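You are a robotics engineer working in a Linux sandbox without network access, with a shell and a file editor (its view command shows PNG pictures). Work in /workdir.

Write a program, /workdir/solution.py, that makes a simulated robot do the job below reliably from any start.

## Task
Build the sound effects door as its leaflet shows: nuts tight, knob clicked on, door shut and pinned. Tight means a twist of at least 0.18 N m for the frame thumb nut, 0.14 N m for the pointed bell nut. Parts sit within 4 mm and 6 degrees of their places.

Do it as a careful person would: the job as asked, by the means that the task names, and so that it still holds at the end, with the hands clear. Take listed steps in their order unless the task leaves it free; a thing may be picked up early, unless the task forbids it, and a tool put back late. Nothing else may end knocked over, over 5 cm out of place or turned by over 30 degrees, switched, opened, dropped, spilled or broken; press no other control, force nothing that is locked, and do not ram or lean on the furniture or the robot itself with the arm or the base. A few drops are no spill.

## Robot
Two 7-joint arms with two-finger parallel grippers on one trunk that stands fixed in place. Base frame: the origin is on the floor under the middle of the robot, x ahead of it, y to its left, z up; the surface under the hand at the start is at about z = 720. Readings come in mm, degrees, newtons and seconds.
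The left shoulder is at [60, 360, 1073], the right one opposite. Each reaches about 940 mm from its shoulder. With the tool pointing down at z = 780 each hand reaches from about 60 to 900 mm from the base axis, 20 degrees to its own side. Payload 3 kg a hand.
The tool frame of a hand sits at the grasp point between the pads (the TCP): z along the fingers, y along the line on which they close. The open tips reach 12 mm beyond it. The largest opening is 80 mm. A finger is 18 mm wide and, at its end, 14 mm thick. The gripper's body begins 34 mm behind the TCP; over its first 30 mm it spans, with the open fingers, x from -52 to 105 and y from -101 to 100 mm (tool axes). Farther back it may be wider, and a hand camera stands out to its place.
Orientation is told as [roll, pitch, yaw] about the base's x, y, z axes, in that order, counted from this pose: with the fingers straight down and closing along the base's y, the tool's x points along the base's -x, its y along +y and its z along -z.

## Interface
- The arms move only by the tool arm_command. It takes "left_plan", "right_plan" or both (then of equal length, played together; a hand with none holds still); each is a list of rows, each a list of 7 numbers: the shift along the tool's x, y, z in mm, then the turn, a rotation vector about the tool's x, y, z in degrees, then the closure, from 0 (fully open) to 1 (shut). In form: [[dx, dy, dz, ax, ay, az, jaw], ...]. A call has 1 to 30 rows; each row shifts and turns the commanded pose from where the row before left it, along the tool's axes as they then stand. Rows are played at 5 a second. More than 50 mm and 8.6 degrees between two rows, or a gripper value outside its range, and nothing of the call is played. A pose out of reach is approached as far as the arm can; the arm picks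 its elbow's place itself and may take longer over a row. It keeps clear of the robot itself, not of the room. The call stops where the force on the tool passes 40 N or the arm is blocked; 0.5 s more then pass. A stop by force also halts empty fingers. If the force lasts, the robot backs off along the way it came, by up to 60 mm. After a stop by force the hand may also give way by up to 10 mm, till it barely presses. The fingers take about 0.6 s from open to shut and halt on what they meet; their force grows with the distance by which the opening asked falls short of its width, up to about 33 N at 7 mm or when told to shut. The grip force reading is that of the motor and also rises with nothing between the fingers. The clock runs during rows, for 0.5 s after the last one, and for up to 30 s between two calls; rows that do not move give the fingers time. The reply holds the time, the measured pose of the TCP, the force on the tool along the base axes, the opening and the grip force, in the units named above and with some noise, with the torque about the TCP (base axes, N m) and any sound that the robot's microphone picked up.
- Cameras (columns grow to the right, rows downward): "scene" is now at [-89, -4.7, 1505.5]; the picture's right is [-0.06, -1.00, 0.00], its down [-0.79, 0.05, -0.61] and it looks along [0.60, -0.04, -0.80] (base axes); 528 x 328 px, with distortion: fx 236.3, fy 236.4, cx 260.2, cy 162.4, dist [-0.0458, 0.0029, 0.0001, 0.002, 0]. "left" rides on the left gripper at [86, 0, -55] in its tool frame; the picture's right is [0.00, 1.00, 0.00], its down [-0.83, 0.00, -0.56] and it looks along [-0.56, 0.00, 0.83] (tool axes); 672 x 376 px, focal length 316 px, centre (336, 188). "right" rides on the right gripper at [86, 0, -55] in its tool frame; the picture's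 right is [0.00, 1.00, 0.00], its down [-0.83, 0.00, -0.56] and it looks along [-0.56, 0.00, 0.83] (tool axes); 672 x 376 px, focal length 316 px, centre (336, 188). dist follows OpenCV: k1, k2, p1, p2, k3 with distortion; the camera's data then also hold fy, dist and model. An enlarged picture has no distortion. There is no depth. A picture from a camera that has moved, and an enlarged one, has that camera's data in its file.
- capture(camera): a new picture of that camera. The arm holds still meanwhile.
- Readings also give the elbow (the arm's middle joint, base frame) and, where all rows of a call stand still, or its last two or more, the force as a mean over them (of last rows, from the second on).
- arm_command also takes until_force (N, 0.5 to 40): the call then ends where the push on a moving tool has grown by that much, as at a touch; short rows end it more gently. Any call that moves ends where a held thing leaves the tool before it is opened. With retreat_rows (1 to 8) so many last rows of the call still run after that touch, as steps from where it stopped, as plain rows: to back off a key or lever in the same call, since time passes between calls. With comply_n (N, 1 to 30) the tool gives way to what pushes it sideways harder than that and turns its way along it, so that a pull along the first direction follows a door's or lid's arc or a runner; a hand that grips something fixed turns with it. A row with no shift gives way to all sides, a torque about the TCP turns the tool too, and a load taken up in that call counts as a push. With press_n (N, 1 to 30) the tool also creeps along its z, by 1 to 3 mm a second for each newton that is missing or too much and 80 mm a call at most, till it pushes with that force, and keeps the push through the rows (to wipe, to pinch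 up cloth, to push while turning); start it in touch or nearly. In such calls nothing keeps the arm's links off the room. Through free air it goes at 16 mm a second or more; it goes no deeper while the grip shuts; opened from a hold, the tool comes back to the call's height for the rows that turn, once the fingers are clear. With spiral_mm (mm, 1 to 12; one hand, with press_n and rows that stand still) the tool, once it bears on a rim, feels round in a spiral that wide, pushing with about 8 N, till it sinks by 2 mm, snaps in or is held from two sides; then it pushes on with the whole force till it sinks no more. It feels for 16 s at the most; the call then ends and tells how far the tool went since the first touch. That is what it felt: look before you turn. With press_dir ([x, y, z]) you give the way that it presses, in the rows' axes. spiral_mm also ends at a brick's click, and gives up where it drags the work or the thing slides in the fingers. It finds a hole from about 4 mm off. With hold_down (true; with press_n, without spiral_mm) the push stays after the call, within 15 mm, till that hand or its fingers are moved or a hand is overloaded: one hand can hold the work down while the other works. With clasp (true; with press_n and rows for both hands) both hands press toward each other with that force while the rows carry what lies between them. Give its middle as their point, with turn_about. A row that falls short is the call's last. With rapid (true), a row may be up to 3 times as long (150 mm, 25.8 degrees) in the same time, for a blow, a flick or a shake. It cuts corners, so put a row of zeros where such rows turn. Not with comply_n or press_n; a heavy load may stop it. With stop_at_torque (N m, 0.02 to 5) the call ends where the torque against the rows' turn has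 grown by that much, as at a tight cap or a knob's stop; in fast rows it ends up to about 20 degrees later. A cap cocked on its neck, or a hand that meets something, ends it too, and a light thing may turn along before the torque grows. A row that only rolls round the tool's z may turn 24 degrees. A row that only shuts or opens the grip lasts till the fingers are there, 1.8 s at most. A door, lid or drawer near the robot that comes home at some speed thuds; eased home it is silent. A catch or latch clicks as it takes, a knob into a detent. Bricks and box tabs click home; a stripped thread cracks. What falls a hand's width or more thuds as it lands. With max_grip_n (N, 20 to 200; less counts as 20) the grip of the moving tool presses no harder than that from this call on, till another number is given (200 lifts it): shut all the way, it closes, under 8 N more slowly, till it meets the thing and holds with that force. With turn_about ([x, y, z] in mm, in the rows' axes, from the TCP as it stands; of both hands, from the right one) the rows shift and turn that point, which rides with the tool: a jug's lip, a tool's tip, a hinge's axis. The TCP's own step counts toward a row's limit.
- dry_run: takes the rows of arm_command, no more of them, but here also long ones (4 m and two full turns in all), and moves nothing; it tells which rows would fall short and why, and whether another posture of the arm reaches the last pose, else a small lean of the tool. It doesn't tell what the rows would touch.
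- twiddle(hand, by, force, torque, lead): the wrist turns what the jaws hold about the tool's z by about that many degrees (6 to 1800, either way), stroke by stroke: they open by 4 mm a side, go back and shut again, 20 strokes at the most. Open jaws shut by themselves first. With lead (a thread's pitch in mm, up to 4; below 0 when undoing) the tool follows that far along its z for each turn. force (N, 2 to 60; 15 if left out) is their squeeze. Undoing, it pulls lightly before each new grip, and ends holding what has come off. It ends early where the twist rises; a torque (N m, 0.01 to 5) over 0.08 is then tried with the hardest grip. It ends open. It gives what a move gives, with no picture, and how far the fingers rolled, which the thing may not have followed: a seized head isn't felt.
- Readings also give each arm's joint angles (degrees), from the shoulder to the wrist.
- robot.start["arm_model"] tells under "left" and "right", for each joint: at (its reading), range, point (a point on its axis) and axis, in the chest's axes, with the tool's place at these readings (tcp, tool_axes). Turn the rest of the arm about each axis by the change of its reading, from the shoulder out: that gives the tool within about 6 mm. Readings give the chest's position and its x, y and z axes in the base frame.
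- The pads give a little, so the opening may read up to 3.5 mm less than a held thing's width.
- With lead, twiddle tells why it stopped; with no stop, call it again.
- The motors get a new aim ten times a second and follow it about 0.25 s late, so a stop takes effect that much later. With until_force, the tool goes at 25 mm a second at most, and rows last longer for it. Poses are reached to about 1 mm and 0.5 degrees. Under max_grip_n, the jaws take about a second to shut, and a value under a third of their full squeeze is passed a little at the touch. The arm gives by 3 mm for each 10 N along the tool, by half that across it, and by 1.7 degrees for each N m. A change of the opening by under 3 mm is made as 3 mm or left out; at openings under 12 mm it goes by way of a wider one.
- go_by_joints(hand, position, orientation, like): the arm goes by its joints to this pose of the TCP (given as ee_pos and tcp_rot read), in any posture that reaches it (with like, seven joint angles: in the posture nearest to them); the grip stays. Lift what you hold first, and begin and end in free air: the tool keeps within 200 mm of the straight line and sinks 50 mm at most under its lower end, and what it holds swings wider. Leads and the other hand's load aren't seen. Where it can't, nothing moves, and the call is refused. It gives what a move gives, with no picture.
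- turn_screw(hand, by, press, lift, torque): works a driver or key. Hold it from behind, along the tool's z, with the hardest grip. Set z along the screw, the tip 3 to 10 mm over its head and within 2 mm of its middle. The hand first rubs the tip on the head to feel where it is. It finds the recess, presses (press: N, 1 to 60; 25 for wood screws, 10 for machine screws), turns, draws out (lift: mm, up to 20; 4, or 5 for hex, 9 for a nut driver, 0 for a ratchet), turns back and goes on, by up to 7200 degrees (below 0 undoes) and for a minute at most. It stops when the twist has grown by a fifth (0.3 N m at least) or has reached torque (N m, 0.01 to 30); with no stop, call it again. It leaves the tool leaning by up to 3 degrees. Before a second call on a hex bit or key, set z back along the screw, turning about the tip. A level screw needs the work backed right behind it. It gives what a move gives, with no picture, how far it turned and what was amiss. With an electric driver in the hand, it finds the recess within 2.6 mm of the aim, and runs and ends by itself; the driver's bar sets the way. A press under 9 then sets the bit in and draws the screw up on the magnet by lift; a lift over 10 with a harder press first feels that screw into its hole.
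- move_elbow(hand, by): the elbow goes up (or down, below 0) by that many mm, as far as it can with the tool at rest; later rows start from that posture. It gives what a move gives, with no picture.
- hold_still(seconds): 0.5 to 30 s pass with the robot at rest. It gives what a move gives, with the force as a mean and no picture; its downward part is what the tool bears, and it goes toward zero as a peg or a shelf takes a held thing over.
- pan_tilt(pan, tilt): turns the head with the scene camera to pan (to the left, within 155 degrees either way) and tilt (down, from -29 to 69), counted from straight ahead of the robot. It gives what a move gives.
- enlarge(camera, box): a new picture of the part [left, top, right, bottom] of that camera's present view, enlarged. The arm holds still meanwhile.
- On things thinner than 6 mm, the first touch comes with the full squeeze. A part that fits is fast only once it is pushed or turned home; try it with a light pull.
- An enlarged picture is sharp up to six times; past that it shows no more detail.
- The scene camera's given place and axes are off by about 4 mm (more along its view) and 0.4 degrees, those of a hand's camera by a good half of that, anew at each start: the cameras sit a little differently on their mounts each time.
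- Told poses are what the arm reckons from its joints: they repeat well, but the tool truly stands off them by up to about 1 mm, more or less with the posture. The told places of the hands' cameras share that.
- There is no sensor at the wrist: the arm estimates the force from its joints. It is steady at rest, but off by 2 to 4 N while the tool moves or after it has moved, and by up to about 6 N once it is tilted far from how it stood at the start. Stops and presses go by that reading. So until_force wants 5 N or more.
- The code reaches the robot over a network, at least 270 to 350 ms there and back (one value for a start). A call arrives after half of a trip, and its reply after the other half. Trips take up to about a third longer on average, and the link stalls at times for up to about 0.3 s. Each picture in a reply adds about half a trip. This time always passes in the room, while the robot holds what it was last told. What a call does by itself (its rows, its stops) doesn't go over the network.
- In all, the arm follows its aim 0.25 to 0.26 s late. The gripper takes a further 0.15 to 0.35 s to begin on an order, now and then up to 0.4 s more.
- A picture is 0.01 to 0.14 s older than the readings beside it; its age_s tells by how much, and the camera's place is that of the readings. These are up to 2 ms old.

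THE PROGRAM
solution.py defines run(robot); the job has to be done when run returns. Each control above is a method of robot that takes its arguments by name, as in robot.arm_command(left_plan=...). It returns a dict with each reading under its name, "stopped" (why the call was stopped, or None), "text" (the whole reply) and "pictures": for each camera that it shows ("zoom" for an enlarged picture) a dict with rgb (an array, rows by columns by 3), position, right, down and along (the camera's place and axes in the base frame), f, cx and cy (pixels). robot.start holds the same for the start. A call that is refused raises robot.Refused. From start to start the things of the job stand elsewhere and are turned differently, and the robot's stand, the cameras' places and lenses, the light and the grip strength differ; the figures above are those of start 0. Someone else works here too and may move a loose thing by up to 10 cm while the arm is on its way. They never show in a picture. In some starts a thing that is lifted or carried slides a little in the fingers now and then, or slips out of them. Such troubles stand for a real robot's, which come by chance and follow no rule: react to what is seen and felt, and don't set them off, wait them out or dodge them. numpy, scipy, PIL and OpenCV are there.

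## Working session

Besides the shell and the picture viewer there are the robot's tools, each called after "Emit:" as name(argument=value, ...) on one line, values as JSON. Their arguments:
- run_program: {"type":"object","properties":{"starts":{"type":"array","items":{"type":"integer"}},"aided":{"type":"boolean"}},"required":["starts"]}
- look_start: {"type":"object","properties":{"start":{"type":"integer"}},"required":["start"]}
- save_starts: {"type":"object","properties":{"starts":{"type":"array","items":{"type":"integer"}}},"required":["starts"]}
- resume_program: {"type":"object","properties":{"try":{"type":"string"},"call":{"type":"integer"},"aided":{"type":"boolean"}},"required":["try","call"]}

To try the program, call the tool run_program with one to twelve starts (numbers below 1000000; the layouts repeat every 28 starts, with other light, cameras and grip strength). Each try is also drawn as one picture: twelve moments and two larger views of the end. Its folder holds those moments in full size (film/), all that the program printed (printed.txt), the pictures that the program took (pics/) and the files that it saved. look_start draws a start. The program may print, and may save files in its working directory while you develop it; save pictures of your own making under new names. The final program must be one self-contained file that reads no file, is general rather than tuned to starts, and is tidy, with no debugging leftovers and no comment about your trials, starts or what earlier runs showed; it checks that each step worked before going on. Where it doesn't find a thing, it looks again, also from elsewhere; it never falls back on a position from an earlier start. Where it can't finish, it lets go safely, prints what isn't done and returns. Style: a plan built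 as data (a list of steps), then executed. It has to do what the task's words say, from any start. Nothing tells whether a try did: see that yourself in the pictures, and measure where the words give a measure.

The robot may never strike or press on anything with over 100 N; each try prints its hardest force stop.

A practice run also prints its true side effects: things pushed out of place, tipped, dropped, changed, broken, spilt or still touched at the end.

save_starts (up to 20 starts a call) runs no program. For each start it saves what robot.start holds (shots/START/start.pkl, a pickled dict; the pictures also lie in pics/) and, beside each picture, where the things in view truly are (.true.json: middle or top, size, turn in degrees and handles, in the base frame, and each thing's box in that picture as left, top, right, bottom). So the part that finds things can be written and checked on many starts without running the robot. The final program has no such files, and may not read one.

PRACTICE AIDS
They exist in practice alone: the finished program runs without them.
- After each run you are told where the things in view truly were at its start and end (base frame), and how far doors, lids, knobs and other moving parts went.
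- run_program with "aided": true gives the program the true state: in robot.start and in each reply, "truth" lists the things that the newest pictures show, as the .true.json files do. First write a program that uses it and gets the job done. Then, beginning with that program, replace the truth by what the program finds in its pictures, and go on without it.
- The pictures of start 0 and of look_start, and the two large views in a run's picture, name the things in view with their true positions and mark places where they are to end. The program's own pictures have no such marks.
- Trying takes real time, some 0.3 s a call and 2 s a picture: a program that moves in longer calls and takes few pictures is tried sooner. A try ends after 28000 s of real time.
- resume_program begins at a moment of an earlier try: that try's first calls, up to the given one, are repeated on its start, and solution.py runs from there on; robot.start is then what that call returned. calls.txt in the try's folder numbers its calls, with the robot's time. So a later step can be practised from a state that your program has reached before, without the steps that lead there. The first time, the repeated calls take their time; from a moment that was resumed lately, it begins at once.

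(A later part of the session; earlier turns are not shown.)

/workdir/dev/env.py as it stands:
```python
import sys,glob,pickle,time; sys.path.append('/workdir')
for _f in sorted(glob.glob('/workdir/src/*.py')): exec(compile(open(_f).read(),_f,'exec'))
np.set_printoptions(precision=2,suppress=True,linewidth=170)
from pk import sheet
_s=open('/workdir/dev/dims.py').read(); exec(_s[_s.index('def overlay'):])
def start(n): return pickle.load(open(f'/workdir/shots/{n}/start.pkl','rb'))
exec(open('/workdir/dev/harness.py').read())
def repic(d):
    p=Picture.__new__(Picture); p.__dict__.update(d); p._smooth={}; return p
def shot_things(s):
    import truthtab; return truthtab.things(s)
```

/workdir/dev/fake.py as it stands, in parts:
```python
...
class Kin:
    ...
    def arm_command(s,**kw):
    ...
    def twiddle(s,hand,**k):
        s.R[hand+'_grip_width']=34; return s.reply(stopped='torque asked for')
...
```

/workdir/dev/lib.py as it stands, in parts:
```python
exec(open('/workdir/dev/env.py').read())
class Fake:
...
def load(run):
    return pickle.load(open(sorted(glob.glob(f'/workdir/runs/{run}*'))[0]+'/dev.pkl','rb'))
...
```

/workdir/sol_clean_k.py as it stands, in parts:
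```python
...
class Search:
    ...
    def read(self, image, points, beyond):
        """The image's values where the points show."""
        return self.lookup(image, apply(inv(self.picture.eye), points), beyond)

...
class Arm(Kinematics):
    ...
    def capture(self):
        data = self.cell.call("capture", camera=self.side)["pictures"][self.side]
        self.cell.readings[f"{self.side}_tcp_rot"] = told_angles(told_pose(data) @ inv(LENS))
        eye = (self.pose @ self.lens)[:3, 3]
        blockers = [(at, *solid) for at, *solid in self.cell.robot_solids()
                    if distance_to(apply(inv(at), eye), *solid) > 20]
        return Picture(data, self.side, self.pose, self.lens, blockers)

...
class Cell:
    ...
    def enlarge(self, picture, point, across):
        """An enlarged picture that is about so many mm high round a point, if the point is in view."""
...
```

```bash
cd /workdir; cat src/50_kinematics* | sed -n 95,200p; python3 - <<'E'
import glob,re
# dome offsets in earlier whole runs
for f in sorted(glob.glob('/workdir/runs/03[56]_*/log.txt')):
    t=open(f).read()
    m=[l for l in t.splitlines() if 'dome' in l]
    print(f.split('/')[-2], m[-1][:150] if m else None)
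    break
E
```

```text
class Kinematics:
    """One arm's joints. Angles are counted alike for both arms, whose readings mirror each other."""

    def __init__(self, side, start):
        model = start["arm_model"][side]
        mirror = 1 if side == "right" else -1
        self.signs, self.zeros = np.array([mirror, 1, mirror, -1, mirror, -1, mirror]), 180.0 * np.eye(7)[5]
        self.links = arm_solids(mirror)
        self.shoulder = np.add(start["chest position"], model["point"][0])
        self.low, self.high = np.sort(self.from_reading(np.array(model["range"]).T), axis=0)

    def from_reading(self, angles):
        return self.signs * np.asarray(angles) + self.zeros

    def to_reading(self, joints):
        return (joints - self.zeros) * self.signs

    def frames(self, joints):
        """The poses of the seven links and of the tool, for many postures at once."""
        angles = np.radians(joints)
        spins = np.zeros(angles.shape + (4, 4)) + np.eye(4)
        spins[..., 0, 0] = spins[..., 1, 1] = np.cos(angles)
        spins[..., 1, 0], spins[..., 0, 1] = np.sin(angles), -np.sin(angles)
        poses = [shift(self.shoulder)]
        for i, link in enumerate(LINKS):
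            poses.append(poses[-1] @ link @ spins[..., i, :, :])
        return np.stack(poses[1:] + [poses[-1] @ FLANGE_TO_TOOL], axis=-3)

    def tool(self, joints):
        return self.frames(joints)[..., 7, :, :]

    def link_solids(self, joints):
        frames = self.frames(np.atleast_2d(joints))
        return [(frames[:, link] @ at, half, is_round) for link, (at, half, is_round) in self.links]

    def solve(self, goals, joints, rounds=12, ease=0.0):
        """Postures near the given ones that reach the goals, and which of them do."""
        joints = np.array(joints, float)
        for done in range(rounds + 1):
            frames = self.frames(joints)
            tool, axes = frames[:, 7], frames[:, :7, :3, 2]
            spin = Rotation.from_matrix(goals[:, :3, :3] @ tool[:, :3, :3].transpose(0, 2, 1))
            miss = np.c_[(goals[:, :3, 3] - tool[:, :3, 3]) / 300, spin.as_rotvec()]
            if done == rounds:
                return joints, np.linalg.norm(miss, axis=1) < 0.003
            slopes = np.concatenate([np.cross(axes, tool[:, None, :3, 3] - frames[:, :7, :3, 3]) / 300, axes], axis=2)
            inverse = slopes @ np.linalg.inv(slopes.transpose(0, 2, 1) @ slopes + 5e-4 * np.eye(6))
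            wish = np.radians(self.relief(joints)) * ease * (done < rounds - 6)
            step = wish + (inverse @ (miss - dot(slopes.transpose(0, 2, 1), wish[:, None]))[..., None])[..., 0]
            step *= np.minimum(1, 0.4 / np.maximum(np.abs(step).max(axis=1, keepdims=True), 1e-9))
            joints = np.clip(joints + np.degrees(step), self.low + 2, self.high - 2)

    def relief(self, joints):
        """The change of each joint that would ease the posture."""
        pushed = np.maximum(self.low + 30 - joints, 0) - np.maximum(joints - self.high + 30, 0)
        return (EASY_POSTURE - joints) * np.array([0.2, 0.1, 0.6, 0, 0.25, 0, 0]) + pushed

    def strain(self, joints):
        """Near 0 for an easy posture; above 1 close to a joint's end or to full stretch."""
        room = np.minimum(joints - self.low, self.high - joints)
        room[..., 3] = np.minimum(room[..., 3], -joints[..., 3] - 27)
        cramped = (np.maximum(30 - room, 0) / 20) ** 3
        twisted = (joints - EASY_POSTURE) / np.array([200, 200, 100, 1e4, 220, 300, 500])
        return cramped.sum(axis=-1) + (twisted ** 2).sum(axis=-1)

    def postures(self, goals):
        """For each goal a few postures that reach it, with their strains (infinite for a miss)."""
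        spins = (-150, -50, 50, 150)
        seeds = np.tile(EASY_POSTURE, (len(goals), len(spins), 1))
        seeds[..., 0] = azimuth((goals[:, :3, 3] - 200 * goals[:, :3, 2] - self.shoulder).T)[:, None]
        seeds[..., 6] = np.clip(spins, self.low[6] + 10, self.high[6] - 10)
        joints, reached = self.solve(np.repeat(goals, len(spins), axis=0), seeds.reshape(-1, 7), 36, 0.5)
        strain = np.where(reached, self.strain(joints), np.inf)
        return joints.reshape(seeds.shape), strain.reshape(seeds.shape[:2])


def height_over_table(solids):
    """The height of the lowest point of solids, each given with many poses, for each of these poses."""
    heights = []
    for poses, half, is_round in solids:
        up = np.abs(poses[:, 2, :3])
        below = np.hypot(up[:, 0], up[:, 1]) * half[0] + up[:, 2] * half[2] if is_round else up @ half
        heights.append(poses[:, 2, 3] - below - TABLE_Z)
    return np.min(heights, axis=0)


class Room:
    """What an arm must keep clear of: the table and points on all things."""

    def __init__(self, points):
        self.points, self.tree = points, cKDTree(points)

    def clearance(self, solids, enough=30.0, table=True):
        """The least distance from solids, each given with many poses, for each of these poses."""
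        least = np.minimum(height_over_table(solids) if table else np.inf, np.full(len(solids[0][0]), float(enough)))
        for poses, half, is_round in solids:
            span = np.linalg.norm(half[1:] if is_round else half)
            nearest = self.tree.query(poses[:, :3, 3], distance_upper_bound=span + enough)[0]
            for i in np.flatnonzero((nearest - span < least) & (least > -5)):
                near = self.points[self.tree.query_ball_point(poses[i, :3, 3], span + max(least[i], 0) + 1e-3)]
                local = (near - poses[i, :3, 3]) @ poses[i, :3, :3]
                least[i] = distance_to(local, half, is_round).min(initial=least[i])
        return least
035_start140   [496] m54 l4 dome 0.98 | latch post 0.63 [-0.8 -0.3 0.1 0.1 -0.1 -1.1] 
```

```bash
cd /workdir; cat dev/harness.py; tail -12 runs/036_start163/log.txt | cut -c1-330
```

```text
# ======== development harness
import resource, pickle, time, zlib, base64, os, traceback, builtins
np.set_printoptions(precision=2,suppress=True,linewidth=170)
RESUME=None
LOG=[]; HEAD=[]
def log(*a):
    LOG.append(' '.join(map(str,a)))
    if LIVE: open('log.txt','a').write(LOG[-1]+'\n')
LIVE=[]
def head(*a): log(*a); HEAD.append(' '.join(map(str,a)))
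class Logged:
    def __init__(s,robot,n=0):
        s._r=robot; s.start=robot.start; s.Refused=robot.Refused; s.log=[]; s.n=n; s.truth={}; s.clock=0; s.note(robot.start)
    def note(s,r):
        s.clock=r.get('clock',s.clock)
        if r.get('truth'): s.last_truth=r['truth']
        for t in r.get('truth') or []:
            k=t['name']
            if k=='frame thumb nut':
                s.nuts=[q for q in getattr(s,'nuts',[]) if np.linalg.norm(np.subtract(q['centre'],t['centre']))>20]+[t]
            s.truth[k]=t
    def __getattr__(s,n):
        if n in('nuts','last_truth'): raise AttributeError(n)
        def f(**kw):
            s.n+=1
            try: r=getattr(s._r,n)(**kw)
            except s._r.Refused as e:
                head(f'  [{s.n}] REFUSED {n}: {e}'); raise
            s.log.append((s.n,n,kw,{k:v for k,v in r.items() if k not in('pictures',)})); s.note(r)
            extra=[l for l in r.get('text','').split('\n') if not l.startswith(('left_','right_','clock','chest','head pan','stops so far','left joints allow','right joints allow'))]
            if n not in('capture','enlarge') and (extra or r.get('stopped') or 'until_force' in kw):
                h='left' if 'left_plan' in kw or kw.get('hand')=='left' else 'right'
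                if extra or r.get('stopped') or np.linalg.norm(r[h+'_ft_force'])>5: log(f'  [{s.n}] {n} {h} F={r[h+"_ft_force"]} z={r[h+"_ee_pos"][2]} w={r[h+"_grip_width"]} stopped={(r.get("stopped") or "").replace("the force on the tool changed by as much as until_force asks","TOUCH")[:110]}',*[e for e in extra if str(r.get('stopped')) not in e])
            return r
        return f
TRUE={'door plinth':'plinth','hinge post':'hinge post','latch post':'latch post','small door':'door','lintel':'lintel','bell dome':'dome','locking pin':'pin','china door knob':'knob','frame thumb nut':'nut','pointed bell nut':'bell nut','slotted door rest':'door rest','door leaflet':'leaflet','pin block':'pin block'}
def true_poses(things):
    out={}
    for t in things:
        n=TRUE.get(t['name'])
        if n is None: continue
        x,y,z=t['centre']; T=shift(x,y,720)@turn(Z,t['yaw'])
        if n=='nut': n='second nut' if 'first nut' in out else 'first nut'
        if n=='door': T=T@shift(-2.2,11,0)
        if n=='pin': T=T@turn(Z,90)
        out[n]=T@LAID_OUT['thumb nut' if n.endswith('t nut') or n.endswith('d nut') else n]
    return out
def hull_bare(cell):
    from scipy.spatial import Delaunay
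    D=Delaunay(np.vstack([t.points()[::10,:2] for t in cell.known()]))
    cell.table=Table.__new__(Table); cell.table.clutter=np.zeros((0,3)); cell.table.margin=lambda p:np.where(D.find_simplex(p[...,:2])>=0,100,0)
def wtxt(w): return '>'.join(f'{s.arm.side[0]}{s.grip.tilt:.0f}'+(f'@{s.grip.tool[2,3]:.0f}' if s.grip.tool[2,3]>40 or s.grip.tool[2,3]<0 else '') for s in (w.stands if w.meetings else w.stands[:1]))+f' {w.cost:.1f}'
THING_KEYS=('shape','skin','symmetries','fitted_by','body')
def get_state(c):
    return dict(things={n:({k:v for k,v in t.__dict__.items() if k not in THING_KEYS},t.fitted_by and PLAN.index(t.fitted_by)) for n,t in c.things.items()},
                arms=[(a.jaw,a.lens,a.load and a.load.name,a.in_hand,a.grip and a.grip.tool) for a in c.arms],
                readings={k:v for k,v in c.readings.items() if k not in('pictures','truth','text')},n=c.robot.n,
                table=c.table and (c.table.clutter,c.table.margins),
                extra={k:v for k,v in c.__dict__.items() if k not in('robot','readings','arms','things','table','done')},ndone=len(c.done))
def set_state(c,S):
    for n,(d,k) in S['things'].items(): c[n].__dict__.update(d); c[n].fitted_by=None if k is None else PLAN[k]
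    for a,(j,l,n,h,g) in zip(c.arms,S['arms']):
        a.jaw,a.lens,a.load,a.in_hand=j,l,n and c[n],h
        if n: a.grip=min(grips_for(c[n].kind),key=lambda q:np.abs(q.tool-g).sum())
    if S['table']:
        t=c.table=Table.__new__(Table); t.clutter,t.margins=S['table']
        x,y=np.indices(t.CELLS)*t.CELL+t.CORNER[:,None,None]; t.grid=np.dstack([x,y,0*x+TABLE_Z])
    c.__dict__.update(S.get('extra',{})); c.done=PLAN[:S.get('ndone',0)]
def pack(p):
    d={k:v for k,v in p.__dict__.items() if k not in('_smooth','rgb') and not k.startswith('_')}; d['jpg']=cv2.imencode('.jpg',np.uint8(p.rgb),[1,97,cv2.IMWRITE_JPEG_SAMPLING_FACTOR,cv2.IMWRITE_JPEG_SAMPLING_FACTOR_444])[1]; return d
def unpack(d):
    p=Picture.__new__(Picture); p.__dict__.update(d); p.rgb=cv2.imdecode(d['jpg'],1); p._smooth={}; return p
def fmt(d): return '['+' '.join('%.1f'%x for x in d)+']'
EXAMS=[]; MEAS=[]; STATES={}; FINDS=[]; CELL=[]
def wrap(owner,name):
    def deco(f):
        old=owner[name] if isinstance(owner,dict) else getattr(owner,name)
        new=lambda *a,**k:f(old,*a,**k)
        owner.__setitem__(name,new) if isinstance(owner,dict) else setattr(owner,name,new)
    return deco
def truth_of(c,name):
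    k={v:k for k,v in TRUE.items()}.get(name)
    ts=[c.robot.truth[k]] if k in c.robot.truth else getattr(c.robot,'nuts',[])[-2:] if not k else []
    return ' '.join(f"{t['centre']} yaw {t['yaw']} tilt {t.get('tilt')}" for t in ts)
def instrument():
    g=globals(); last={}; packed={}
    @wrap(Cell,'attempt')
    def _(old,c,*a,**k):
        r=old(c,*a,**k); last['all'].append(r[1]); return r
    @wrap(Cell,'measure')
    def _(old,c,pictures,things,*a,**k):
        S=get_state(c); before=[t.pose for t in things]; hb=[c.holder(t) and c.holder(t).in_hand for t in things]; last['all']=[]
        r=old(c,pictures,things,*a,**k); sh=max(last['all'],key=sum)
        MEAS.append(dict(state=S,after=get_state(c),pictures=[pack(p) for p in pictures],things=[t.name for t in things],shares=sh))
        msg=[]
        for t,b,h,s in zip(things,before,hb,sh):
            d=twist(c.holder(t).in_hand@inv(h)) if h is not None else twist(inv(b)@t.pose)
            if t is things[0] or s<.7 or np.abs(d).max()>1.5 and t.name in('plinth','door'):
                msg.append(f'{t.name}{"*" if h is not None else ""} {s:.2f}'+(' '+fmt(d) if np.abs(d).max()>.95 else ''))
        log(f'  [{c.robot.n}] m{len(MEAS)-1} {pictures[0].camera[0]}{len(pictures)}',' | '.join(msg),'UNSEEN' if r else '')
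        return r
    @wrap(g,'sightings')
    def _(old,c,search,t,rests,middle,radius,lean=0):
        S=get_state(c); r=old(c,search,t,rests,middle,radius,lean); p=search.picture
        if not hasattr(p,'_packed'): p._packed=pack(p)
        FINDS.append(dict(state=S,pic=p._packed,lens=p.lens,thing=t.name,rests=rests,middle=middle,radius=radius,lean=lean,found=r[:4],truth=getattr(c.robot,'last_truth',None)))
        o=[s for s,P,_ in r if P is not None and r[0][1] is not None and (gap(P,r[0][1])[0]>10 or t.kind in('plinth','door','pin') and angle_between(P[:3,0]+P[:3,2],r[0][1][:3,0]+r[0][1][:3,2])>20)]
        if radius!=130 or r[0][1] is not None and np.linalg.norm(apply(r[0][1],t.centre)-t.middle())>8: log(f'  [{c.robot.n}] f{len(FINDS)-1} {p.camera} {t.name} {r[0][0]:.2f}/{max(o,default=0):.2f}',r[0][1] is not None and fmt(apply(r[0][1],t.skin).mean(axis=0)),truth_of(c,t.name))
        return r
    @wrap(g,'fetch')
    def _(old,c,part,way): log(f'  fetch {part.name} {wtxt(way)}'); return old(c,part,way)
    @wrap(Arm,'travel')
    def _(old,a,goal,*x,**k):
        old(a,goal,*x,**k); cl=a.cell.room().clearance(a.link_solids(a.joints),60)[0]
        if cl<25: log('  links clear',cl.round(),'dev',(a.joints-goal).round())
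    @wrap(Fitting,'enter')
    def _(old,f,*a):
        r=old(f,*a); log('  height %.1f'%f.height()); return r
    @wrap(g,'persist')
    def _(old,c,action,st):
        label=action.__name__.split('_')[0]+' '+st.part
        if RESUME and label in RESUME_DONE and action is not bring_within_reach: return
        if RESUME and action is bring_within_reach and 'fit '+st.part in RESUME_DONE: return
        mark(c,label); first=[RESUME and RESUME_STATE.pop('recover',0)]
        def act(c,st):
            if first.pop() if first else 0: raise Trouble('resumed')
            return action(c,st)
        old(c,act,st); DONE.append(label)
        if action is fit_part: log('  seat error',fmt(twist(inv(st.seat(c))@c[st.part].pose)),truth_of(c,st.part))
    @wrap(g,'recover')
    def _(old,c,*a,**k):
        mark(c,f'recover {c.robot.n}'); return old(c,*a,**k)
    @wrap(g,'find_kit')
    def _(old,c):
        CELL.append(c)
        if RESUME: set_state(c,RESUME_STATE); c.done=[]; g['choose_ajar']=lambda c:0; return
        old(c); log('lenses',*[fmt(twist(inv(LENS)@a.lens)) for a in c.arms],fmt(twist(c.scene_lens)),'clutter',len(c.table.clutter))
    @wrap(g,'weigh')
    def _(old,c,t,pose,rest,pictures,searches):
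        r=old(c,t,pose,rest,pictures,searches); last.setdefault('cases',[]).append(r); last['pics']=pictures; return r
    @wrap(g,'examine')
    def _(old,c,t,pose):
        last['cases']=[]; last['pics']=[]; S=get_state(c); t0=time.process_time(); r=old(c,t,pose); cs=best_first(last['cases'])
        EXAMS.append(dict(state=S,after=get_state(c),thing=t.name,pose=pose,pictures=[pack(p) for p in last['pics']],cases=cs,truth=getattr(c.robot,'last_truth',None)))
        desc=lambda q:f"{q[0]:.2f} {'free' if q[2] is None else 'rest'} {fmt(apply(q[1],t.centre))} up {q[1][2,:3].round(2)}"
        rival=[q for q in cs if abs(q[1][2,2]-cs[0][1][2,2])>.3 or t.kind not in ROUND+('lintel',) and gap(q[1],cs[0][1])[1]>15]
        log(f'  [{c.robot.n}] x{len(EXAMS)-1} EXAMINE {t.name}',*map(desc,cs[:1]),'| rival',*map(desc,rival[:1]),'| true',truth_of(c,t.name),'%.0fs'%(time.process_time()-t0)); return r
    g['print']=lambda *a:head(f'[{CELL[0].robot.n}]',*a)
DONE=[]; HOOKS=[]
def mark(c,label):
    STATES[label]={**get_state(c),'done':list(DONE)}
    if not label.startswith('bring'): log(f'== {label} call {c.robot.n} t={c.robot.clock:.0f} cpu={time.process_time():.0f} mem={resource.getrusage(0).ru_maxrss//1000}')
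real_run=run
def run(robot):
    global RESUME_STATE,RESUME_DONE
    LIVE.append(1); instrument(); r=Logged(robot); [h(robot) for h in HOOKS]
    if RESUME:
        S=RESUME_STATE=pickle.loads(zlib.decompress(base64.b64decode(RESUME))); RESUME_DONE=S['done']; DONE.extend(S['done']); r.n=S['n']
        r.start={**S['readings'],**robot.start,'arm_model':S['readings']['arm_model'],'pictures':{'scene':S['scene']}}
    try: real_run(r)
    except Exception: head(traceback.format_exc(-3))
    finally:
        if CELL: mark(CELL[0],'end')
        sc=dict(r.start['pictures']['scene']); sc['rgb']=np.zeros_like(sc['rgb'])
        pickle.dump(dict(meas=MEAS,states=STATES,log=r.log,finds=FINDS,exams=EXAMS,scene=sc),open('dev.pkl','wb'))
        open('log.txt','w').write('\n'.join(LOG)+'\n'); builtins.print('\n'.join(h[:150] for h in HEAD[-6:]))
  [568] twiddle left F=[0.0, -0.2, 0.6] z=983.2 w=33.2 stopped= fingers rolled: 540.0 strokes: 4
  [570] twiddle left F=[-0.4, 0.2, 1.1] z=983.6 w=33.2 stopped= fingers rolled: 540.0 strokes: 4
  [572] twiddle left F=[1.1, -0.1, -0.7] z=983.1 w=33.2 stopped= fingers rolled: 540.0 strokes: 4
  [574] twiddle left F=[0.3, -1.1, -0.4] z=983.8 w=34.1 stopped= fingers rolled: 540.0 strokes: 4
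  [576] twiddle left F=[0.6, 0.2, -0.7] z=982.7 w=33.0 stopped= fingers rolled: 540.0 strokes: 4
  [578] twiddle left F=[0.0, 0.6, -0.3] z=983.1 w=33.0 stopped= fingers rolled: 540.0 strokes: 4
  [580] twiddle left F=[0.0, -1.3, 0.8] z=983.7 w=33.0 stopped= fingers rolled: 540.0 strokes: 4
  [582] twiddle left F=[0.0, -1.5, -1.4] z=982.8 w=33.0 stopped=the twist at the wrist rose to the torque asked for fingers rolled: 235.0 strokes: 7
  [588] m66 l2 bell nut 0.98 [-1.0 -0.2 -0.4 0.6 0.7 -0.2] 
  seat error [0.0 -0.0 0.1 0.1 -0.0 120.0] [648.0, 90.0, 978.0] yaw 174.0 tilt 0
[589] The door is built, shut and pinned.
== end call 589 t=2513 cpu=329 mem=256
```

```bash
cd /workdir; cat > /tmp/dome.py <<'E'
import pickle,glob,sys,numpy as np
sys.path.insert(0,'/workdir/dev')
from lib import *
for f in sorted(glob.glob('/workdir/runs/03[0-6]_*/dev.pkl')):
    try: D=load(f.split('/')[-2])
    except Exception as e: print(f,'ERR',repr(e)[:50]); continue
    last={}
    for n,name,kw,r in D['log']:
        for t in r.get('truth') or []:
            if t['name'] in('bell dome','lintel','pointed bell nut'): last[t['name']]=t
    if 'pointed bell nut' in last and last['pointed bell nut']['centre'][2]>970:
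        print(f.split('/')[-2],np.subtract(last['bell dome']['centre'],last['pointed bell nut']['centre']),last['bell dome'].get('tilt'),end=' | ')
E
OMP_NUM_THREADS=1 python3 /tmp/dome.py 2>&1 | tail -5
```

```text
030_start17 [  1.   0. -21.] 0 | 031_start1 [  0.   1. -21.] 0 | 031_start12 [  1.  -1. -21.] 0 | 031_start15 [  0.   0. -21.] 0 | 031_start16 [  0.   1. -21.] 0 | 031_start19 [  0.   0. -21.] 0 | 031_start21 [  1.   0. -21.] 0 | 031_start22 [  0.   0. -21.] 0 | 031_start25 [ -1.   0. -21.] 0 | 031_start26 [  1.   1. -21.] 0 | 031_start27 [  0.   0. -21.] 0 | 032_start62 [  1.  -1. -21.] 0 | 032_start64 [  0.   0. -21.] 0 | 033_start84 [  0.   0. -21.] 0 | 033_start86 [  0.  -1. -21.] 0 | 033_start87 [  0.   0. -21.] 0 | 033_start88 [  0.  -1. -21.] 0 | 033_start89 [  1.   0. -21.] 0 | 033_start91 [  0.   1. -21.] 0 | 033_start93 [  0.   1. -21.] 0 | 033_start94 [  0.   0. -21.] 0 | 033_start97 [  0.  -1. -21.] 0 | 034_start117 [  0.  -1. -21.] 0 | 034_start123 [  1.   0. -21.] 0 | 034_start70 [  0.   1. -21.] 0 | 034_start73 [  0.  -1. -21.] 0 | 034_start74 [  0.   0. -21.] 0 | 034_start76 [  0.  -1. -21.] 0 | 034_start79 [  0.   0. -21.] 0 | 035_start140 [  0.   0. -21.] 0 | 035_start141 [  0.   0. -21.] 0 | 035_start142 [ -1.   0. -21.] 0 | 035_start143 [  1.  -1. -21.] 0 | 035_start144 [ -1.   0. -21.] 0 | 035_start145 [  0.  -1. -21.] 0 | 035_start146 [ -1.   0. -21.] 0 | 035_start147 [  0.   0. -21.] 0 | 035_start148 [  0.   0. -21.] 0 | 035_start149 [  0.   0. -21.] 0 | 035_start150 [  0.  -1. -21.] 0 | 035_start151 [  0.   0. -21.] 0 | 036_start152 [ -1.   0. -21.] 0 | 036_start153 [  0.  -1. -21.] 0 | 036_start154 [  1.   0. -21.] 0 | 036_start155 [  0.   0. -21.] 0 | 036_start156 [  0.   1. -21.] 0 | 036_start157 [  0.  -1. -21.] 0 | 036_start158 [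 -1.   0. -21.] 0 | 036_start159 [ -1.  -1. -21.] 0 | 036_start160 [ -1.  -1. -21.] 0 | 036_start161 [  0.   1. -21.] 0 | 036_start162 [  1.  -1. -21.] 0 | 036_start163 [  0.   0. -21.] 0 | 
```

```bash
cd /workdir; cat > solution.py <<'E'
import numpy as np
def run(robot):
    def yaw(tag):
        r=robot.capture(camera='scene')
        print(tag,[(t['name'][:9],t['yaw'],t['centre'],t.get('tilt')) for t in r['truth'] if 'bell' in t['name'] or 'lintel' in t['name']])
    s=robot.start
    print({k:s[k] for k in s if k in('right_ee_pos','right_tcp_rot','right_ft_force','right_ft_torque','stopped','fingers rolled','strokes','right_grip_width')})
    r=robot.twiddle(hand='right',by=540,lead=1.0,torque=1.4*0.14,force=15); print(r['stopped'],r.get('fingers rolled'),r['right_ee_pos'],r['right_ft_force']); yaw('  ')
E
tail -24 runs/040_start174/calls.txt | awk '{printf "%s:%s:%s ",$1,$2,$4}'
```

```text
515:1616.4:capture 516:1616.9:enlarge 517:1621.3:arm_command 518:1623.8:arm_command 519:1625.5:arm_command 520:1631.8:arm_command 521:1632.8:arm_command 522:1664.7:twiddle 523:1665.7:arm_command 524:1705.1:twiddle 525:1706.1:arm_command 526:1746.0:twiddle 527:1747.0:arm_command 528:1787.3:twiddle 529:1788.4:arm_command 530:1812.5:twiddle 531:1813.6:arm_command 532:1826.1:twiddle 533:1827.8:arm_command 534:1831.7:arm_command 535:1832.0:capture 536:1832.7:enlarge 537:1833.2:capture 538:1841.3:arm_command 
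```

Emit:
resume_program(try="040_start175", call=510, aided=true)

```text
start 175: the program ran to its end; ended at 1635 s after 2 calls; force stops 0; side effects: none; picture: runs/047_start175/film.png
truly, at the start (base frame, mm): door plinth middle [610.0, 106.0, 740.0], turned -129.0 degrees; hinge post middle [712.0, 230.0, 741.0], turned -130.0 degrees; latch post middle [424.0, -43.0, 745.0], turned -139.0 degrees; small door middle [597.0, -156.0, 806.0], turned -118.0 degrees; lintel middle [481.0, -17.0, 746.0], turned -43.0 degrees; bell dome middle [837.0, 286.0, 729.0], turned -133.0 degrees; locking pin middle [719.0, -22.0, 727.0], turned -37.0 degrees; china door knob middle [527.0, 229.0, 733.0], turned 59.0 degrees; frame thumb nut middle [823.0, 102.0, 727.0], turned -120.0 degrees; frame thumb nut middle [443.0, 155.0, 727.0], turned -54.0 degrees; pointed bell nut middle [710.0, -91.0, 731.0], turned -38.0 degrees; slotted door rest middle [608.0, -160.0, 732.0], turned -118.0 degrees; door leaflet middle [897.0, -136.0, 853.0], turned -130.0 degrees; pin block middle [788.0, 46.0, 735.0], turned -135.0 degrees
truly, at the end (base frame, mm): door plinth middle [610.0, 106.0, 740.0], turned -129.0 degrees; hinge post middle [661.0, 154.0, 842.0], turned -129.0 degrees; latch post middle [573.0, 52.0, 842.0], turned -129.0 degrees; small door middle [605.0, 107.0, 842.0], turned -130.0 degrees; lintel middle [622.0, 97.0, 952.0], turned 51.0 degrees; bell dome middle [626.0, 100.0, 957.0], turned 177.0 degrees; locking pin middle [558.0, 64.0, 860.0], turned 55.0 degrees; china door knob middle [579.0, 92.0, 821.0], turned 51.0 degrees; frame thumb nut middle [578.0, 43.0, 951.0], turned -88.0 degrees; frame thumb nut middle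 [666.0, 150.0, 951.0], turned -7.0 degrees; pointed bell nut middle [622.0, 97.0, 979.0], turned -133.0 degrees; pin block middle [788.0, 46.0, 735.0], turned -135.0 degrees; slotted door rest middle [608.0, -160.0, 732.0], turned -118.0 degrees; door leaflet middle [897.0, -136.0, 853.0], turned -130.0 degrees
{'stopped': None, 'right_ee_pos': [622.0, 98.1, 986.2], 'right_tcp_rot': [-0.3, 0.5, 50.8], 'right_ft_force': [1.5, -1.3, 1.8], 'right_ft_torque': [0.08, 0.19, -0.01], 'right_grip_width': 34.0}
None 540.0 [621.4, 98.1, 984.5] [-0.6, 0.3, 0.3]
   [('lintel', 51.0, [622.0, 97.0, 952.0], 0), ('bell dome', 177.0, [626.0, 100.0, 957.0], 1), ('pointed b', -133.0, [622.0, 97.0, 979.0], 0)]
```

```bash
cd /workdir; cat > solution.py <<'E'
import numpy as np
def run(robot):
    def yaw(tag):
        r=robot.capture(camera='scene')
        print(tag,[(t['name'][:9],t['yaw'],t['centre'],t.get('tilt')) for t in r['truth'] if 'bell' in t['name']])
    for by in (135,135,135,135):
        r=robot.twiddle(hand='right',by=by,lead=1.0,torque=1.4*0.14,force=15); print(r['stopped'],r.get('strokes'),r['right_ee_pos'],r['right_tcp_rot'],r['right_ft_force'],r['right_joint angles'][6]); yaw('  ')
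    r=robot.capture(camera='right'); r=robot.enlarge(camera='right',box=[236,150,436,262])
E
```

```text
(no output)
```

Emit:
resume_program(try="040_start175", call=510, aided=true)

```text
start 175: the program ran to its end; ended at 1664 s after 10 calls; force stops 0; side effects: none; picture: runs/048_start175/film.png
truly, at the start (base frame, mm): door plinth middle [610.0, 106.0, 740.0], turned -129.0 degrees; hinge post middle [712.0, 230.0, 741.0], turned -130.0 degrees; latch post middle [424.0, -43.0, 745.0], turned -139.0 degrees; small door middle [597.0, -156.0, 806.0], turned -118.0 degrees; lintel middle [481.0, -17.0, 746.0], turned -43.0 degrees; bell dome middle [837.0, 286.0, 729.0], turned -133.0 degrees; locking pin middle [719.0, -22.0, 727.0], turned -37.0 degrees; china door knob middle [527.0, 229.0, 733.0], turned 59.0 degrees; frame thumb nut middle [823.0, 102.0, 727.0], turned -120.0 degrees; frame thumb nut middle [443.0, 155.0, 727.0], turned -54.0 degrees; pointed bell nut middle [710.0, -91.0, 731.0], turned -38.0 degrees; slotted door rest middle [608.0, -160.0, 732.0], turned -118.0 degrees; door leaflet middle [897.0, -136.0, 853.0], turned -130.0 degrees; pin block middle [788.0, 46.0, 735.0], turned -135.0 degrees
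truly, at the end (base frame, mm): door plinth middle [610.0, 106.0, 740.0], turned -129.0 degrees; hinge post middle [661.0, 154.0, 842.0], turned -129.0 degrees; latch post middle [573.0, 52.0, 842.0], turned -129.0 degrees; small door middle [606.0, 107.0, 842.0], turned -130.0 degrees; lintel middle [622.0, 97.0, 952.0], turned 51.0 degrees; bell dome middle [623.0, 97.0, 957.0], turned -172.0 degrees; locking pin middle [558.0, 63.0, 859.0], turned 53.0 degrees; china door knob middle [579.0, 92.0, 821.0], turned 50.0 degrees; frame thumb nut middle [579.0, 42.0, 951.0], turned -88.0 degrees; frame thumb nut middle [666.0, 150.0, 950.0], turned -7.0 degrees; pointed bell nut middle [622.0, 97.0, 979.0], turned -132.0 degrees; pin block middle [788.0, 46.0, 735.0], turned -135.0 degrees; slotted door rest middle [608.0, -160.0, 732.0], turned -118.0 degrees; door leaflet middle [897.0, -136.0, 853.0], turned -130.0 degrees
None 3 [621.3, 98.0, 985.9] [0.0, 0.5, 36.8] [-0.4, -0.2, 3.2] 6.2
   [('bell dome', -172.0, [622.0, 98.0, 957.0], 0), ('pointed b', -88.0, [621.0, 97.0, 981.0], 0)]
None 3 [620.9, 96.7, 985.4] [-0.4, 0.6, 22.7] [-0.8, 1.0, -0.1] 19.7
   [('bell dome', -172.0, [623.0, 97.0, 957.0], 0), ('pointed b', 137.0, [622.0, 97.0, 980.0], 0)]
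None 3 [621.8, 96.6, 984.8] [-0.5, 0.5, 8.6] [0.0, -0.2, 0.0] 33.0
   [('bell dome', -172.0, [623.0, 97.0, 957.0], 0), ('pointed b', 2.0, [622.0, 97.0, 980.0], 0)]
None 2 [622.1, 96.9, 984.6] [-0.2, 0.3, -5.7] [0.6, -0.8, -0.4] 46.4
   [('bell dome', -172.0, [623.0, 97.0, 957.0], 0), ('pointed b', -132.0, [622.0, 97.0, 979.0], 0)]
```

```bash
cd /workdir; cat > solution.py <<'E'
import numpy as np
def run(robot):
    def yaw(tag):
        r=robot.capture(camera='scene')
        print(tag,[(t['name'][:9],t['yaw'],t['centre'],t.get('tilt')) for t in r['truth'] if 'bell' in t['name']])
    for by in (540,):
        r=robot.twiddle(hand='right',by=by,lead=1.0,torque=1.4*0.14); print(r['stopped'],r.get('strokes'),r['right_ee_pos'],r['right_tcp_rot'],r['right_ft_force'],r['right_joint angles']); yaw('  ')
    r=robot.capture(camera='right'); r=robot.enlarge(camera='right',box=[236,150,436,262])
    print(robot.start['right_joint angles'])
E
```

```text
(no output)
```

Emit:
resume_program(try="040_start175", call=510, aided=true)

```text
start 175: the program ran to its end; ended at 1636 s after 4 calls; force stops 0; side effects: none; picture: runs/049_start175/film.png
truly, at the start (base frame, mm): door plinth middle [610.0, 106.0, 740.0], turned -129.0 degrees; hinge post middle [712.0, 230.0, 741.0], turned -130.0 degrees; latch post middle [424.0, -43.0, 745.0], turned -139.0 degrees; small door middle [597.0, -156.0, 806.0], turned -118.0 degrees; lintel middle [481.0, -17.0, 746.0], turned -43.0 degrees; bell dome middle [837.0, 286.0, 729.0], turned -133.0 degrees; locking pin middle [719.0, -22.0, 727.0], turned -37.0 degrees; china door knob middle [527.0, 229.0, 733.0], turned 59.0 degrees; frame thumb nut middle [823.0, 102.0, 727.0], turned -120.0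 degrees; frame thumb nut middle [443.0, 155.0, 727.0], turned -54.0 degrees; pointed bell nut middle [710.0, -91.0, 731.0], turned -38.0 degrees; slotted door rest middle [608.0, -160.0, 732.0], turned -118.0 degrees; door leaflet middle [897.0, -136.0, 853.0], turned -130.0 degrees; pin block middle [788.0, 46.0, 735.0], turned -135.0 degrees
truly, at the end (base frame, mm): door plinth middle [610.0, 106.0, 740.0], turned -129.0 degrees; hinge post middle [661.0, 154.0, 842.0], turned -129.0 degrees; latch post middle [573.0, 52.0, 842.0], turned -129.0 degrees; small door middle [605.0, 107.0, 842.0], turned -130.0 degrees; lintel middle [622.0, 97.0, 952.0], turned 51.0 degrees; bell dome middle [626.0, 100.0, 957.0], turned 177.0 degrees; locking pin middle [558.0, 64.0, 860.0], turned 55.0 degrees; china door knob middle [579.0, 92.0, 821.0], turned 51.0 degrees; frame thumb nut middle [578.0, 43.0, 951.0], turned -88.0 degrees; frame thumb nut middle [666.0, 150.0, 951.0], turned -7.0 degrees; pointed bell nut middle [622.0, 97.0, 979.0], turned -133.0 degrees; pin block middle [788.0, 46.0, 735.0], turned -135.0 degrees; slotted door rest middle [608.0, -160.0, 732.0], turned -118.0 degrees; door leaflet middle [897.0, -136.0, 853.0], turned -130.0 degrees
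None 5 [621.4, 98.1, 984.5] [0.1, 0.4, 50.6] [-0.6, 0.3, 0.3] [29.0, 37.4, 13.9, 77.9, -9.2, 66.2, -6.7]
   [('bell dome', 177.0, [626.0, 100.0, 957.0], 1), ('pointed b', -133.0, [622.0, 97.0, 979.0], 0)]
[29.6, 37.3, 13.2, 77.7, -9.1, 66.4, -6.9]
```

```bash
cd /workdir; cat > solution.py <<'E'
import numpy as np
def run(robot):
    s=robot.start
    print({k:s[k] for k in s if k.endswith(('ee_pos','tcp_rot','ft_force')) or k in('stopped','fingers rolled','strokes')})
    r=robot.capture(camera='scene')
    print([(t['name'][:9],t['yaw'],t['centre']) for t in r['truth'] if 'bell' in t['name'] or 'lintel' in t['name']])
E
```

```text
(no output)
```

Emit:
resume_program(try="040_start174", call=524, aided=true)

```text
start 174: the program ran to its end; ended at 1706 s after 1 calls; force stops 0; side effects: none; picture: runs/050_start174/film.png
truly, at the start (base frame, mm): door plinth middle [643.0, 84.0, 740.0], turned -124.0 degrees; hinge post middle [724.0, 227.0, 741.0], turned -135.0 degrees; latch post middle [410.0, -15.0, 745.0], turned -134.0 degrees; small door middle [555.0, -172.0, 806.0], turned -130.0 degrees; lintel middle [476.0, 5.0, 746.0], turned -44.0 degrees; bell dome middle [829.0, 247.0, 729.0], turned -42.0 degrees; locking pin middle [740.0, 333.0, 727.0], turned -102.0 degrees; china door knob middle [563.0, 192.0, 733.0], turned -33.0 degrees; frame thumb nut middle [524.0, 154.0, 727.0], turned -63.0 degrees; frame thumb nut middle [369.0, -103.0, 727.0], turned -72.0 degrees; pointed bell nut middle [429.0, 118.0, 731.0], turned 87.0 degrees; slotted door rest middle [564.0, -178.0, 732.0], turned -130.0 degrees; door leaflet middle [920.0, -115.0, 853.0], turned -123.0 degrees; pin block middle [788.0, 46.0, 735.0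], turned -135.0 degrees
truly, at the end (base frame, mm): door plinth middle [644.0, 84.0, 740.0], turned -124.0 degrees; hinge post middle [691.0, 136.0, 842.0], turned -124.0 degrees; latch post middle [611.0, 27.0, 842.0], turned -124.0 degrees; small door middle [640.0, 84.0, 842.0], turned -125.0 degrees; lintel middle [657.0, 75.0, 952.0], turned 56.0 degrees; bell dome middle [655.0, 70.0, 957.0], turned -78.0 degrees; locking pin middle [596.0, 37.0, 859.0], turned -131.0 degrees; china door knob middle [615.0, 67.0, 821.0], turned -125.0 degrees; frame thumb nut middle [618.0, 17.0, 951.0], turned 14.0 degrees; frame thumb nut middle [696.0, 132.0, 950.0], turned 17.0 degrees; pointed bell nut middle [657.0, 75.0, 981.0], turned 80.0 degrees; pin block middle [788.0, 46.0, 735.0], turned -135.0 degrees; door leaflet middle [920.0, -115.0, 853.0], turned -123.0 degrees; slotted door rest middle [564.0, -178.0, 732.0], turned -130.0 degrees; yellow jumper plug middle [962.0, 254.0, 727.0], turned -135.0 degrees
{'stopped': None, 'left_ee_pos': [657.7, 74.4, 985.9], 'left_tcp_rot': [-0.1, -0.3, 145.5], 'left_ft_force': [0.8, -2.2, 1.1], 'right_ee_pos': [329.6, -519.7, 1099.6], 'right_tcp_rot': [-0.1, -0.1, 0.0], 'right_ft_force': [0.9, 2.2, 1.6], 'fingers rolled': 540.0, 'strokes': 4}
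[('lintel', 56.0, [657.0, 75.0, 952.0]), ('bell dome', -78.0, [655.0, 70.0, 957.0]), ('pointed b', 80.0, [657.0, 75.0, 981.0])]
```

Emit:
resume_program(try="040_start174", call=526, aided=true)

```text
start 174: the program ran to its end; ended at 1747 s after 1 calls; force stops 0; side effects: none; picture: runs/051_start174/film.png
truly, at the start (base frame, mm): door plinth middle [643.0, 84.0, 740.0], turned -124.0 degrees; hinge post middle [724.0, 227.0, 741.0], turned -135.0 degrees; latch post middle [410.0, -15.0, 745.0], turned -134.0 degrees; small door middle [555.0, -172.0, 806.0], turned -130.0 degrees; lintel middle [476.0, 5.0, 746.0], turned -44.0 degrees; bell dome middle [829.0, 247.0, 729.0], turned -42.0 degrees; locking pin middle [740.0, 333.0, 727.0], turned -102.0 degrees; china door knob middle [563.0, 192.0, 733.0], turned -33.0 degrees; frame thumb nut middle [524.0, 154.0, 727.0], turned -63.0 degrees; frame thumb nut middle [369.0, -103.0, 727.0], turned -72.0 degrees; pointed bell nut middle [429.0, 118.0, 731.0], turned 87.0 degrees; slotted door rest middle [564.0, -178.0, 732.0], turned -130.0 degrees; door leaflet middle [920.0, -115.0, 853.0], turned -123.0 degrees; pin block middle [788.0, 46.0, 735.0], turned -135.0 degrees
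truly, at the end (base frame, mm): door plinth middle [644.0, 84.0, 740.0], turned -124.0 degrees; hinge post middle [691.0, 136.0, 842.0], turned -124.0 degrees; latch post middle [611.0, 27.0, 842.0], turned -124.0 degrees; small door middle [640.0, 84.0, 842.0], turned -125.0 degrees; lintel middle [657.0, 75.0, 952.0], turned 56.0 degrees; bell dome middle [656.0, 70.0, 957.0], turned -78.0 degrees; china door knob middle [615.0, 67.0, 821.0], turned -125.0 degrees; frame thumb nut middle [618.0, 17.0, 950.0], turned 14.0 degrees; frame thumb nut middle [696.0, 132.0, 950.0], turned 17.0 degrees; pointed bell nut middle [657.0, 75.0, 979.0], turned -100.0 degrees; pin block middle [788.0, 46.0, 735.0], turned -135.0 degrees; door leaflet middle [920.0, -115.0, 853.0], turned -123.0 degrees; slotted door rest middle [564.0, -178.0, 732.0], turned -130.0 degrees; yellow jumper plug middle [962.0, 254.0, 727.0], turned -135.0 degrees
{'stopped': None, 'left_ee_pos': [656.8, 74.9, 984.1], 'left_tcp_rot': [0.3, 0.0, 145.5], 'left_ft_force': [-0.6, -0.3, 0.4], 'right_ee_pos': [329.6, -519.7, 1099.6], 'right_tcp_rot': [-0.1, -0.1, 0.0], 'right_ft_force': [1.1, -0.4, -0.2], 'fingers rolled': 540.0, 'strokes': 4}
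[('lintel', 56.0, [657.0, 75.0, 952.0]), ('bell dome', -78.0, [656.0, 70.0, 957.0]), ('pointed b', -100.0, [657.0, 75.0, 979.0])]
```

Emit:
resume_program(try="040_start174", call=528, aided=true)

```text
start 174: the program ran to its end; ended at 1788 s after 1 calls; force stops 0; side effects: none; picture: runs/052_start174/film.png
truly, at the start (base frame, mm): door plinth middle [643.0, 84.0, 740.0], turned -124.0 degrees; hinge post middle [724.0, 227.0, 741.0], turned -135.0 degrees; latch post middle [410.0, -15.0, 745.0], turned -134.0 degrees; small door middle [555.0, -172.0, 806.0], turned -130.0 degrees; lintel middle [476.0, 5.0, 746.0], turned -44.0 degrees; bell dome middle [829.0, 247.0, 729.0], turned -42.0 degrees; locking pin middle [740.0, 333.0, 727.0], turned -102.0 degrees; china door knob middle [563.0, 192.0, 733.0], turned -33.0 degrees; frame thumb nut middle [524.0, 154.0, 727.0], turned -63.0 degrees; frame thumb nut middle [369.0, -103.0, 727.0], turned -72.0 degrees; pointed bell nut middle [429.0, 118.0, 731.0], turned 87.0 degrees; slotted door rest middle [564.0, -178.0, 732.0], turned -130.0 degrees; door leaflet middle [920.0, -115.0, 853.0], turned -123.0 degrees; pin block middle [788.0, 46.0, 735.0], turned -135.0 degrees
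truly, at the end (base frame, mm): door plinth middle [644.0, 84.0, 740.0], turned -124.0 degrees; hinge post middle [691.0, 136.0, 842.0], turned -124.0 degrees; latch post middle [611.0, 27.0, 842.0], turned -124.0 degrees; small door middle [640.0, 84.0, 842.0], turned -125.0 degrees; lintel middle [657.0, 75.0, 951.0], turned 56.0 degrees; bell dome middle [656.0, 70.0, 957.0], turned -78.0 degrees; china door knob middle [615.0, 67.0, 821.0], turned -125.0 degrees; frame thumb nut middle [618.0, 17.0, 950.0], turned 14.0 degrees; frame thumb nut middle [696.0, 132.0, 950.0], turned 17.0 degrees; pointed bell nut middle [657.0, 75.0, 978.0], turned 78.0 degrees; pin block middle [788.0, 46.0, 735.0], turned -135.0 degrees; door leaflet middle [920.0, -115.0, 853.0], turned -123.0 degrees; slotted door rest middle [564.0, -178.0, 732.0], turned -130.0 degrees; yellow jumper plug middle [962.0, 254.0, 727.0], turned -135.0 degrees
{'stopped': None, 'left_ee_pos': [657.0, 74.8, 982.7], 'left_tcp_rot': [0.5, 0.1, 144.9], 'left_ft_force': [1.0, -1.6, 0.5], 'right_ee_pos': [329.6, -519.7, 1099.6], 'right_tcp_rot': [-0.1, -0.1, 0.0], 'right_ft_force': [-0.1, 1.2, 0.7], 'fingers rolled': 540.0, 'strokes': 4}
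[('lintel', 56.0, [657.0, 75.0, 951.0]), ('bell dome', -78.0, [656.0, 70.0, 957.0]), ('pointed b', 78.0, [657.0, 75.0, 978.0])]
```

```bash
cd /workdir; cat > solution.py <<'E'
import numpy as np
def run(robot):
    def yaw(tag):
        r=robot.capture(camera='scene')
        print(tag,[(t['name'][:9],t['yaw'],t['centre'],t.get('tilt')) for t in r['truth'] if 'bell' in t['name'] or 'plinth' in t['name']])
    def cmd(rows,**k):
        r=robot.arm_command(right_plan=rows,**k); print('   ',r['stopped'],r['right_ee_pos'],r['right_tcp_rot'],r['right_ft_force'],r['right_grip_width'],r['right_grip_force']); return r
    yaw('begin')
    o=1-68/80
    r=cmd([[0,0,0,0,0,0,o]]*3)
    def centre():
        r=cmd([[0,0,0,0,0,0,o]])
        dz=r['right_ee_pos'][2]-(947.8+3+12)
        cmd([[0,0,dz/20,0,0,0,o]]*20,until_force=7)
        for w in (58,55,52,49,0): cmd([[0,0,0,0,0,0,1-w/80]]*3); yaw(f' w{w}')
        cmd([[0,0,0,0,0,0,o]]*3); yaw(' open')
        cmd([[0,0,-dz/5,0,0,0,o]]*5)
    centre()
E
```

```text
(no output)
```

Emit:
resume_program(try="040_start175", call=517, aided=true)

```text
start 175: the program ran to its end; ended at 1741 s after 17 calls; force stops 0; side effects: none; picture: runs/053_start175/film.png
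truly, at the start (base frame, mm): door plinth middle [610.0, 106.0, 740.0], turned -129.0 degrees; hinge post middle [712.0, 230.0, 741.0], turned -130.0 degrees; latch post middle [424.0, -43.0, 745.0], turned -139.0 degrees; small door middle [597.0, -156.0, 806.0], turned -118.0 degrees; lintel middle [481.0, -17.0, 746.0], turned -43.0 degrees; bell dome middle [837.0, 286.0, 729.0], turned -133.0 degrees; locking pin middle [719.0, -22.0, 727.0], turned -37.0 degrees; china door knob middle [527.0, 229.0, 733.0], turned 59.0 degrees; frame thumb nut middle [823.0, 102.0, 727.0], turned -120.0 degrees; frame thumb nut middle [443.0, 155.0, 727.0], turned -54.0 degrees; pointed bell nut middle [710.0, -91.0, 731.0], turned -38.0 degrees; slotted door rest middle [608.0, -160.0, 732.0], turned -118.0 degrees; door leaflet middle [897.0, -136.0, 853.0], turned -130.0 degrees; pin block middle [788.0, 46.0, 735.0], turned -135.0 degrees
truly, at the end (base frame, mm): door plinth middle [610.0, 105.0, 740.0], turned -129.0 degrees; hinge post middle [660.0, 154.0, 842.0], turned -129.0 degrees; latch post middle [572.0, 52.0, 842.0], turned -129.0 degrees; small door middle [605.0, 107.0, 842.0], turned -130.0 degrees; lintel middle [620.0, 97.0, 952.0], turned 51.0 degrees; bell dome middle [624.0, 99.0, 957.0], turned 177.0 degrees; locking pin middle [557.0, 63.0, 859.0], turned 54.0 degrees; china door knob middle [578.0, 92.0, 821.0], turned 54.0 degrees; frame thumb nut middle [576.0, 42.0, 951.0], turned -88.0 degrees; frame thumb nut middle [664.0, 150.0, 951.0], turned -7.0 degrees; pointed bell nut middle [620.0, 97.0, 978.0], turned -72.0 degrees; pin block middle [788.0, 46.0, 735.0], turned -135.0 degrees; slotted door rest middle [608.0, -160.0, 732.0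], turned -118.0 degrees; door leaflet middle [897.0, -136.0, 853.0], turned -130.0 degrees
begin [('door plin', -129.0, [610.0, 106.0, 740.0], 0), ('bell dome', 177.0, [627.0, 100.0, 957.0], 1), ('pointed b', -71.0, [622.0, 97.0, 978.0], 0)]
    None [622.0, 97.0, 983.3] [0.1, -0.1, 108.3] [0.1, -1.5, 0.0] 67.7 0.2
    None [622.0, 97.0, 983.3] [0.1, -0.1, 108.3] [0.1, -1.6, 0.0] 67.7 0.1
    None [622.1, 97.6, 963.6] [0.1, -0.1, 108.3] [-1.3, 0.3, 2.0] 67.7 0.0
    None [622.3, 97.9, 963.8] [0.0, -0.1, 108.3] [2.1, 1.6, 1.4] 58.1 0.9
 w58 [('door plin', -129.0, [610.0, 106.0, 740.0], 0), ('bell dome', 177.0, [626.0, 100.0, 957.0], 1), ('pointed b', -71.0, [622.0, 97.0, 978.0], 0)]
    None [623.1, 97.4, 963.9] [-0.1, -0.2, 108.4] [3.1, 3.4, 1.9] 55.8 1.6
 w55 [('door plin', -129.0, [610.0, 106.0, 740.0], 0), ('bell dome', 177.0, [625.0, 100.0, 957.0], 2), ('pointed b', -71.0, [621.0, 97.0, 978.0], 0)]
    None [623.3, 98.2, 963.9] [-0.3, -0.2, 108.4] [6.3, 2.8, 0.1] 53.1 3.5
 w52 [('door plin', -129.0, [610.0, 106.0, 740.0], 0), ('bell dome', 177.0, [624.0, 100.0, 957.0], 2), ('pointed b', -71.0, [620.0, 98.0, 978.0], 1)]
    None [623.8, 97.9, 964.6] [-0.1, 0.0, 108.4] [6.7, 2.7, 0.9] 50.2 3.9
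 w49 [('door plin', -129.0, [610.0, 106.0, 740.0], 0), ('bell dome', 177.0, [624.0, 100.0, 958.0], 2), ('pointed b', -71.0, [619.0, 97.0, 978.0], 1)]
    None [623.9, 97.4, 964.8] [-0.2, -0.3, 108.2] [5.3, 1.2, 1.3] 48.8 26.4
 w0 [('door plin', -129.0, [610.0, 105.0, 740.0], 0), ('bell dome', 177.0, [623.0, 99.0, 958.0], 2), ('pointed b', -72.0, [618.0, 96.0, 979.0], 1)]
    None [624.5, 97.8, 964.2] [0.0, -0.3, 108.2] [-1.0, -1.3, 0.1] 67.7 0.0
 open [('door plin', -129.0, [610.0, 105.0, 740.0], 0), ('bell dome', 177.0, [624.0, 99.0, 957.0], 2), ('pointed b', -72.0, [620.0, 97.0, 978.0], 1)]
    None [621.9, 96.7, 983.6] [0.0, -0.3, 108.7] [0.3, -0.6, 0.7] 67.7 0.0
```

```bash
cd /workdir; python3 - <<'E'
s=open('solution.py').read()
s=s.replace("    o=1-68/80\n","""    r=robot.twiddle(hand='right',by=-360,lead=-1.0,force=60); print(r['text'].split('head pan')[1],r['stopped'],r['right_ee_pos'],r['right_tcp_rot'],r['right_grip_width']); yaw('undone')
    o=1-68/80
""").replace("    centre()\n","""    centre()
    cmd([[0,0,0,0,0,0,1-31/80]]*3)
    for i in range(3):
        r=robot.twiddle(hand='right',by=540,lead=1.0,force=60,torque=.196); print(r['stopped'],r['fingers rolled']); yaw('tight')
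""")
open('solution.py','w').write(s)
E
```

```text
(no output)
```

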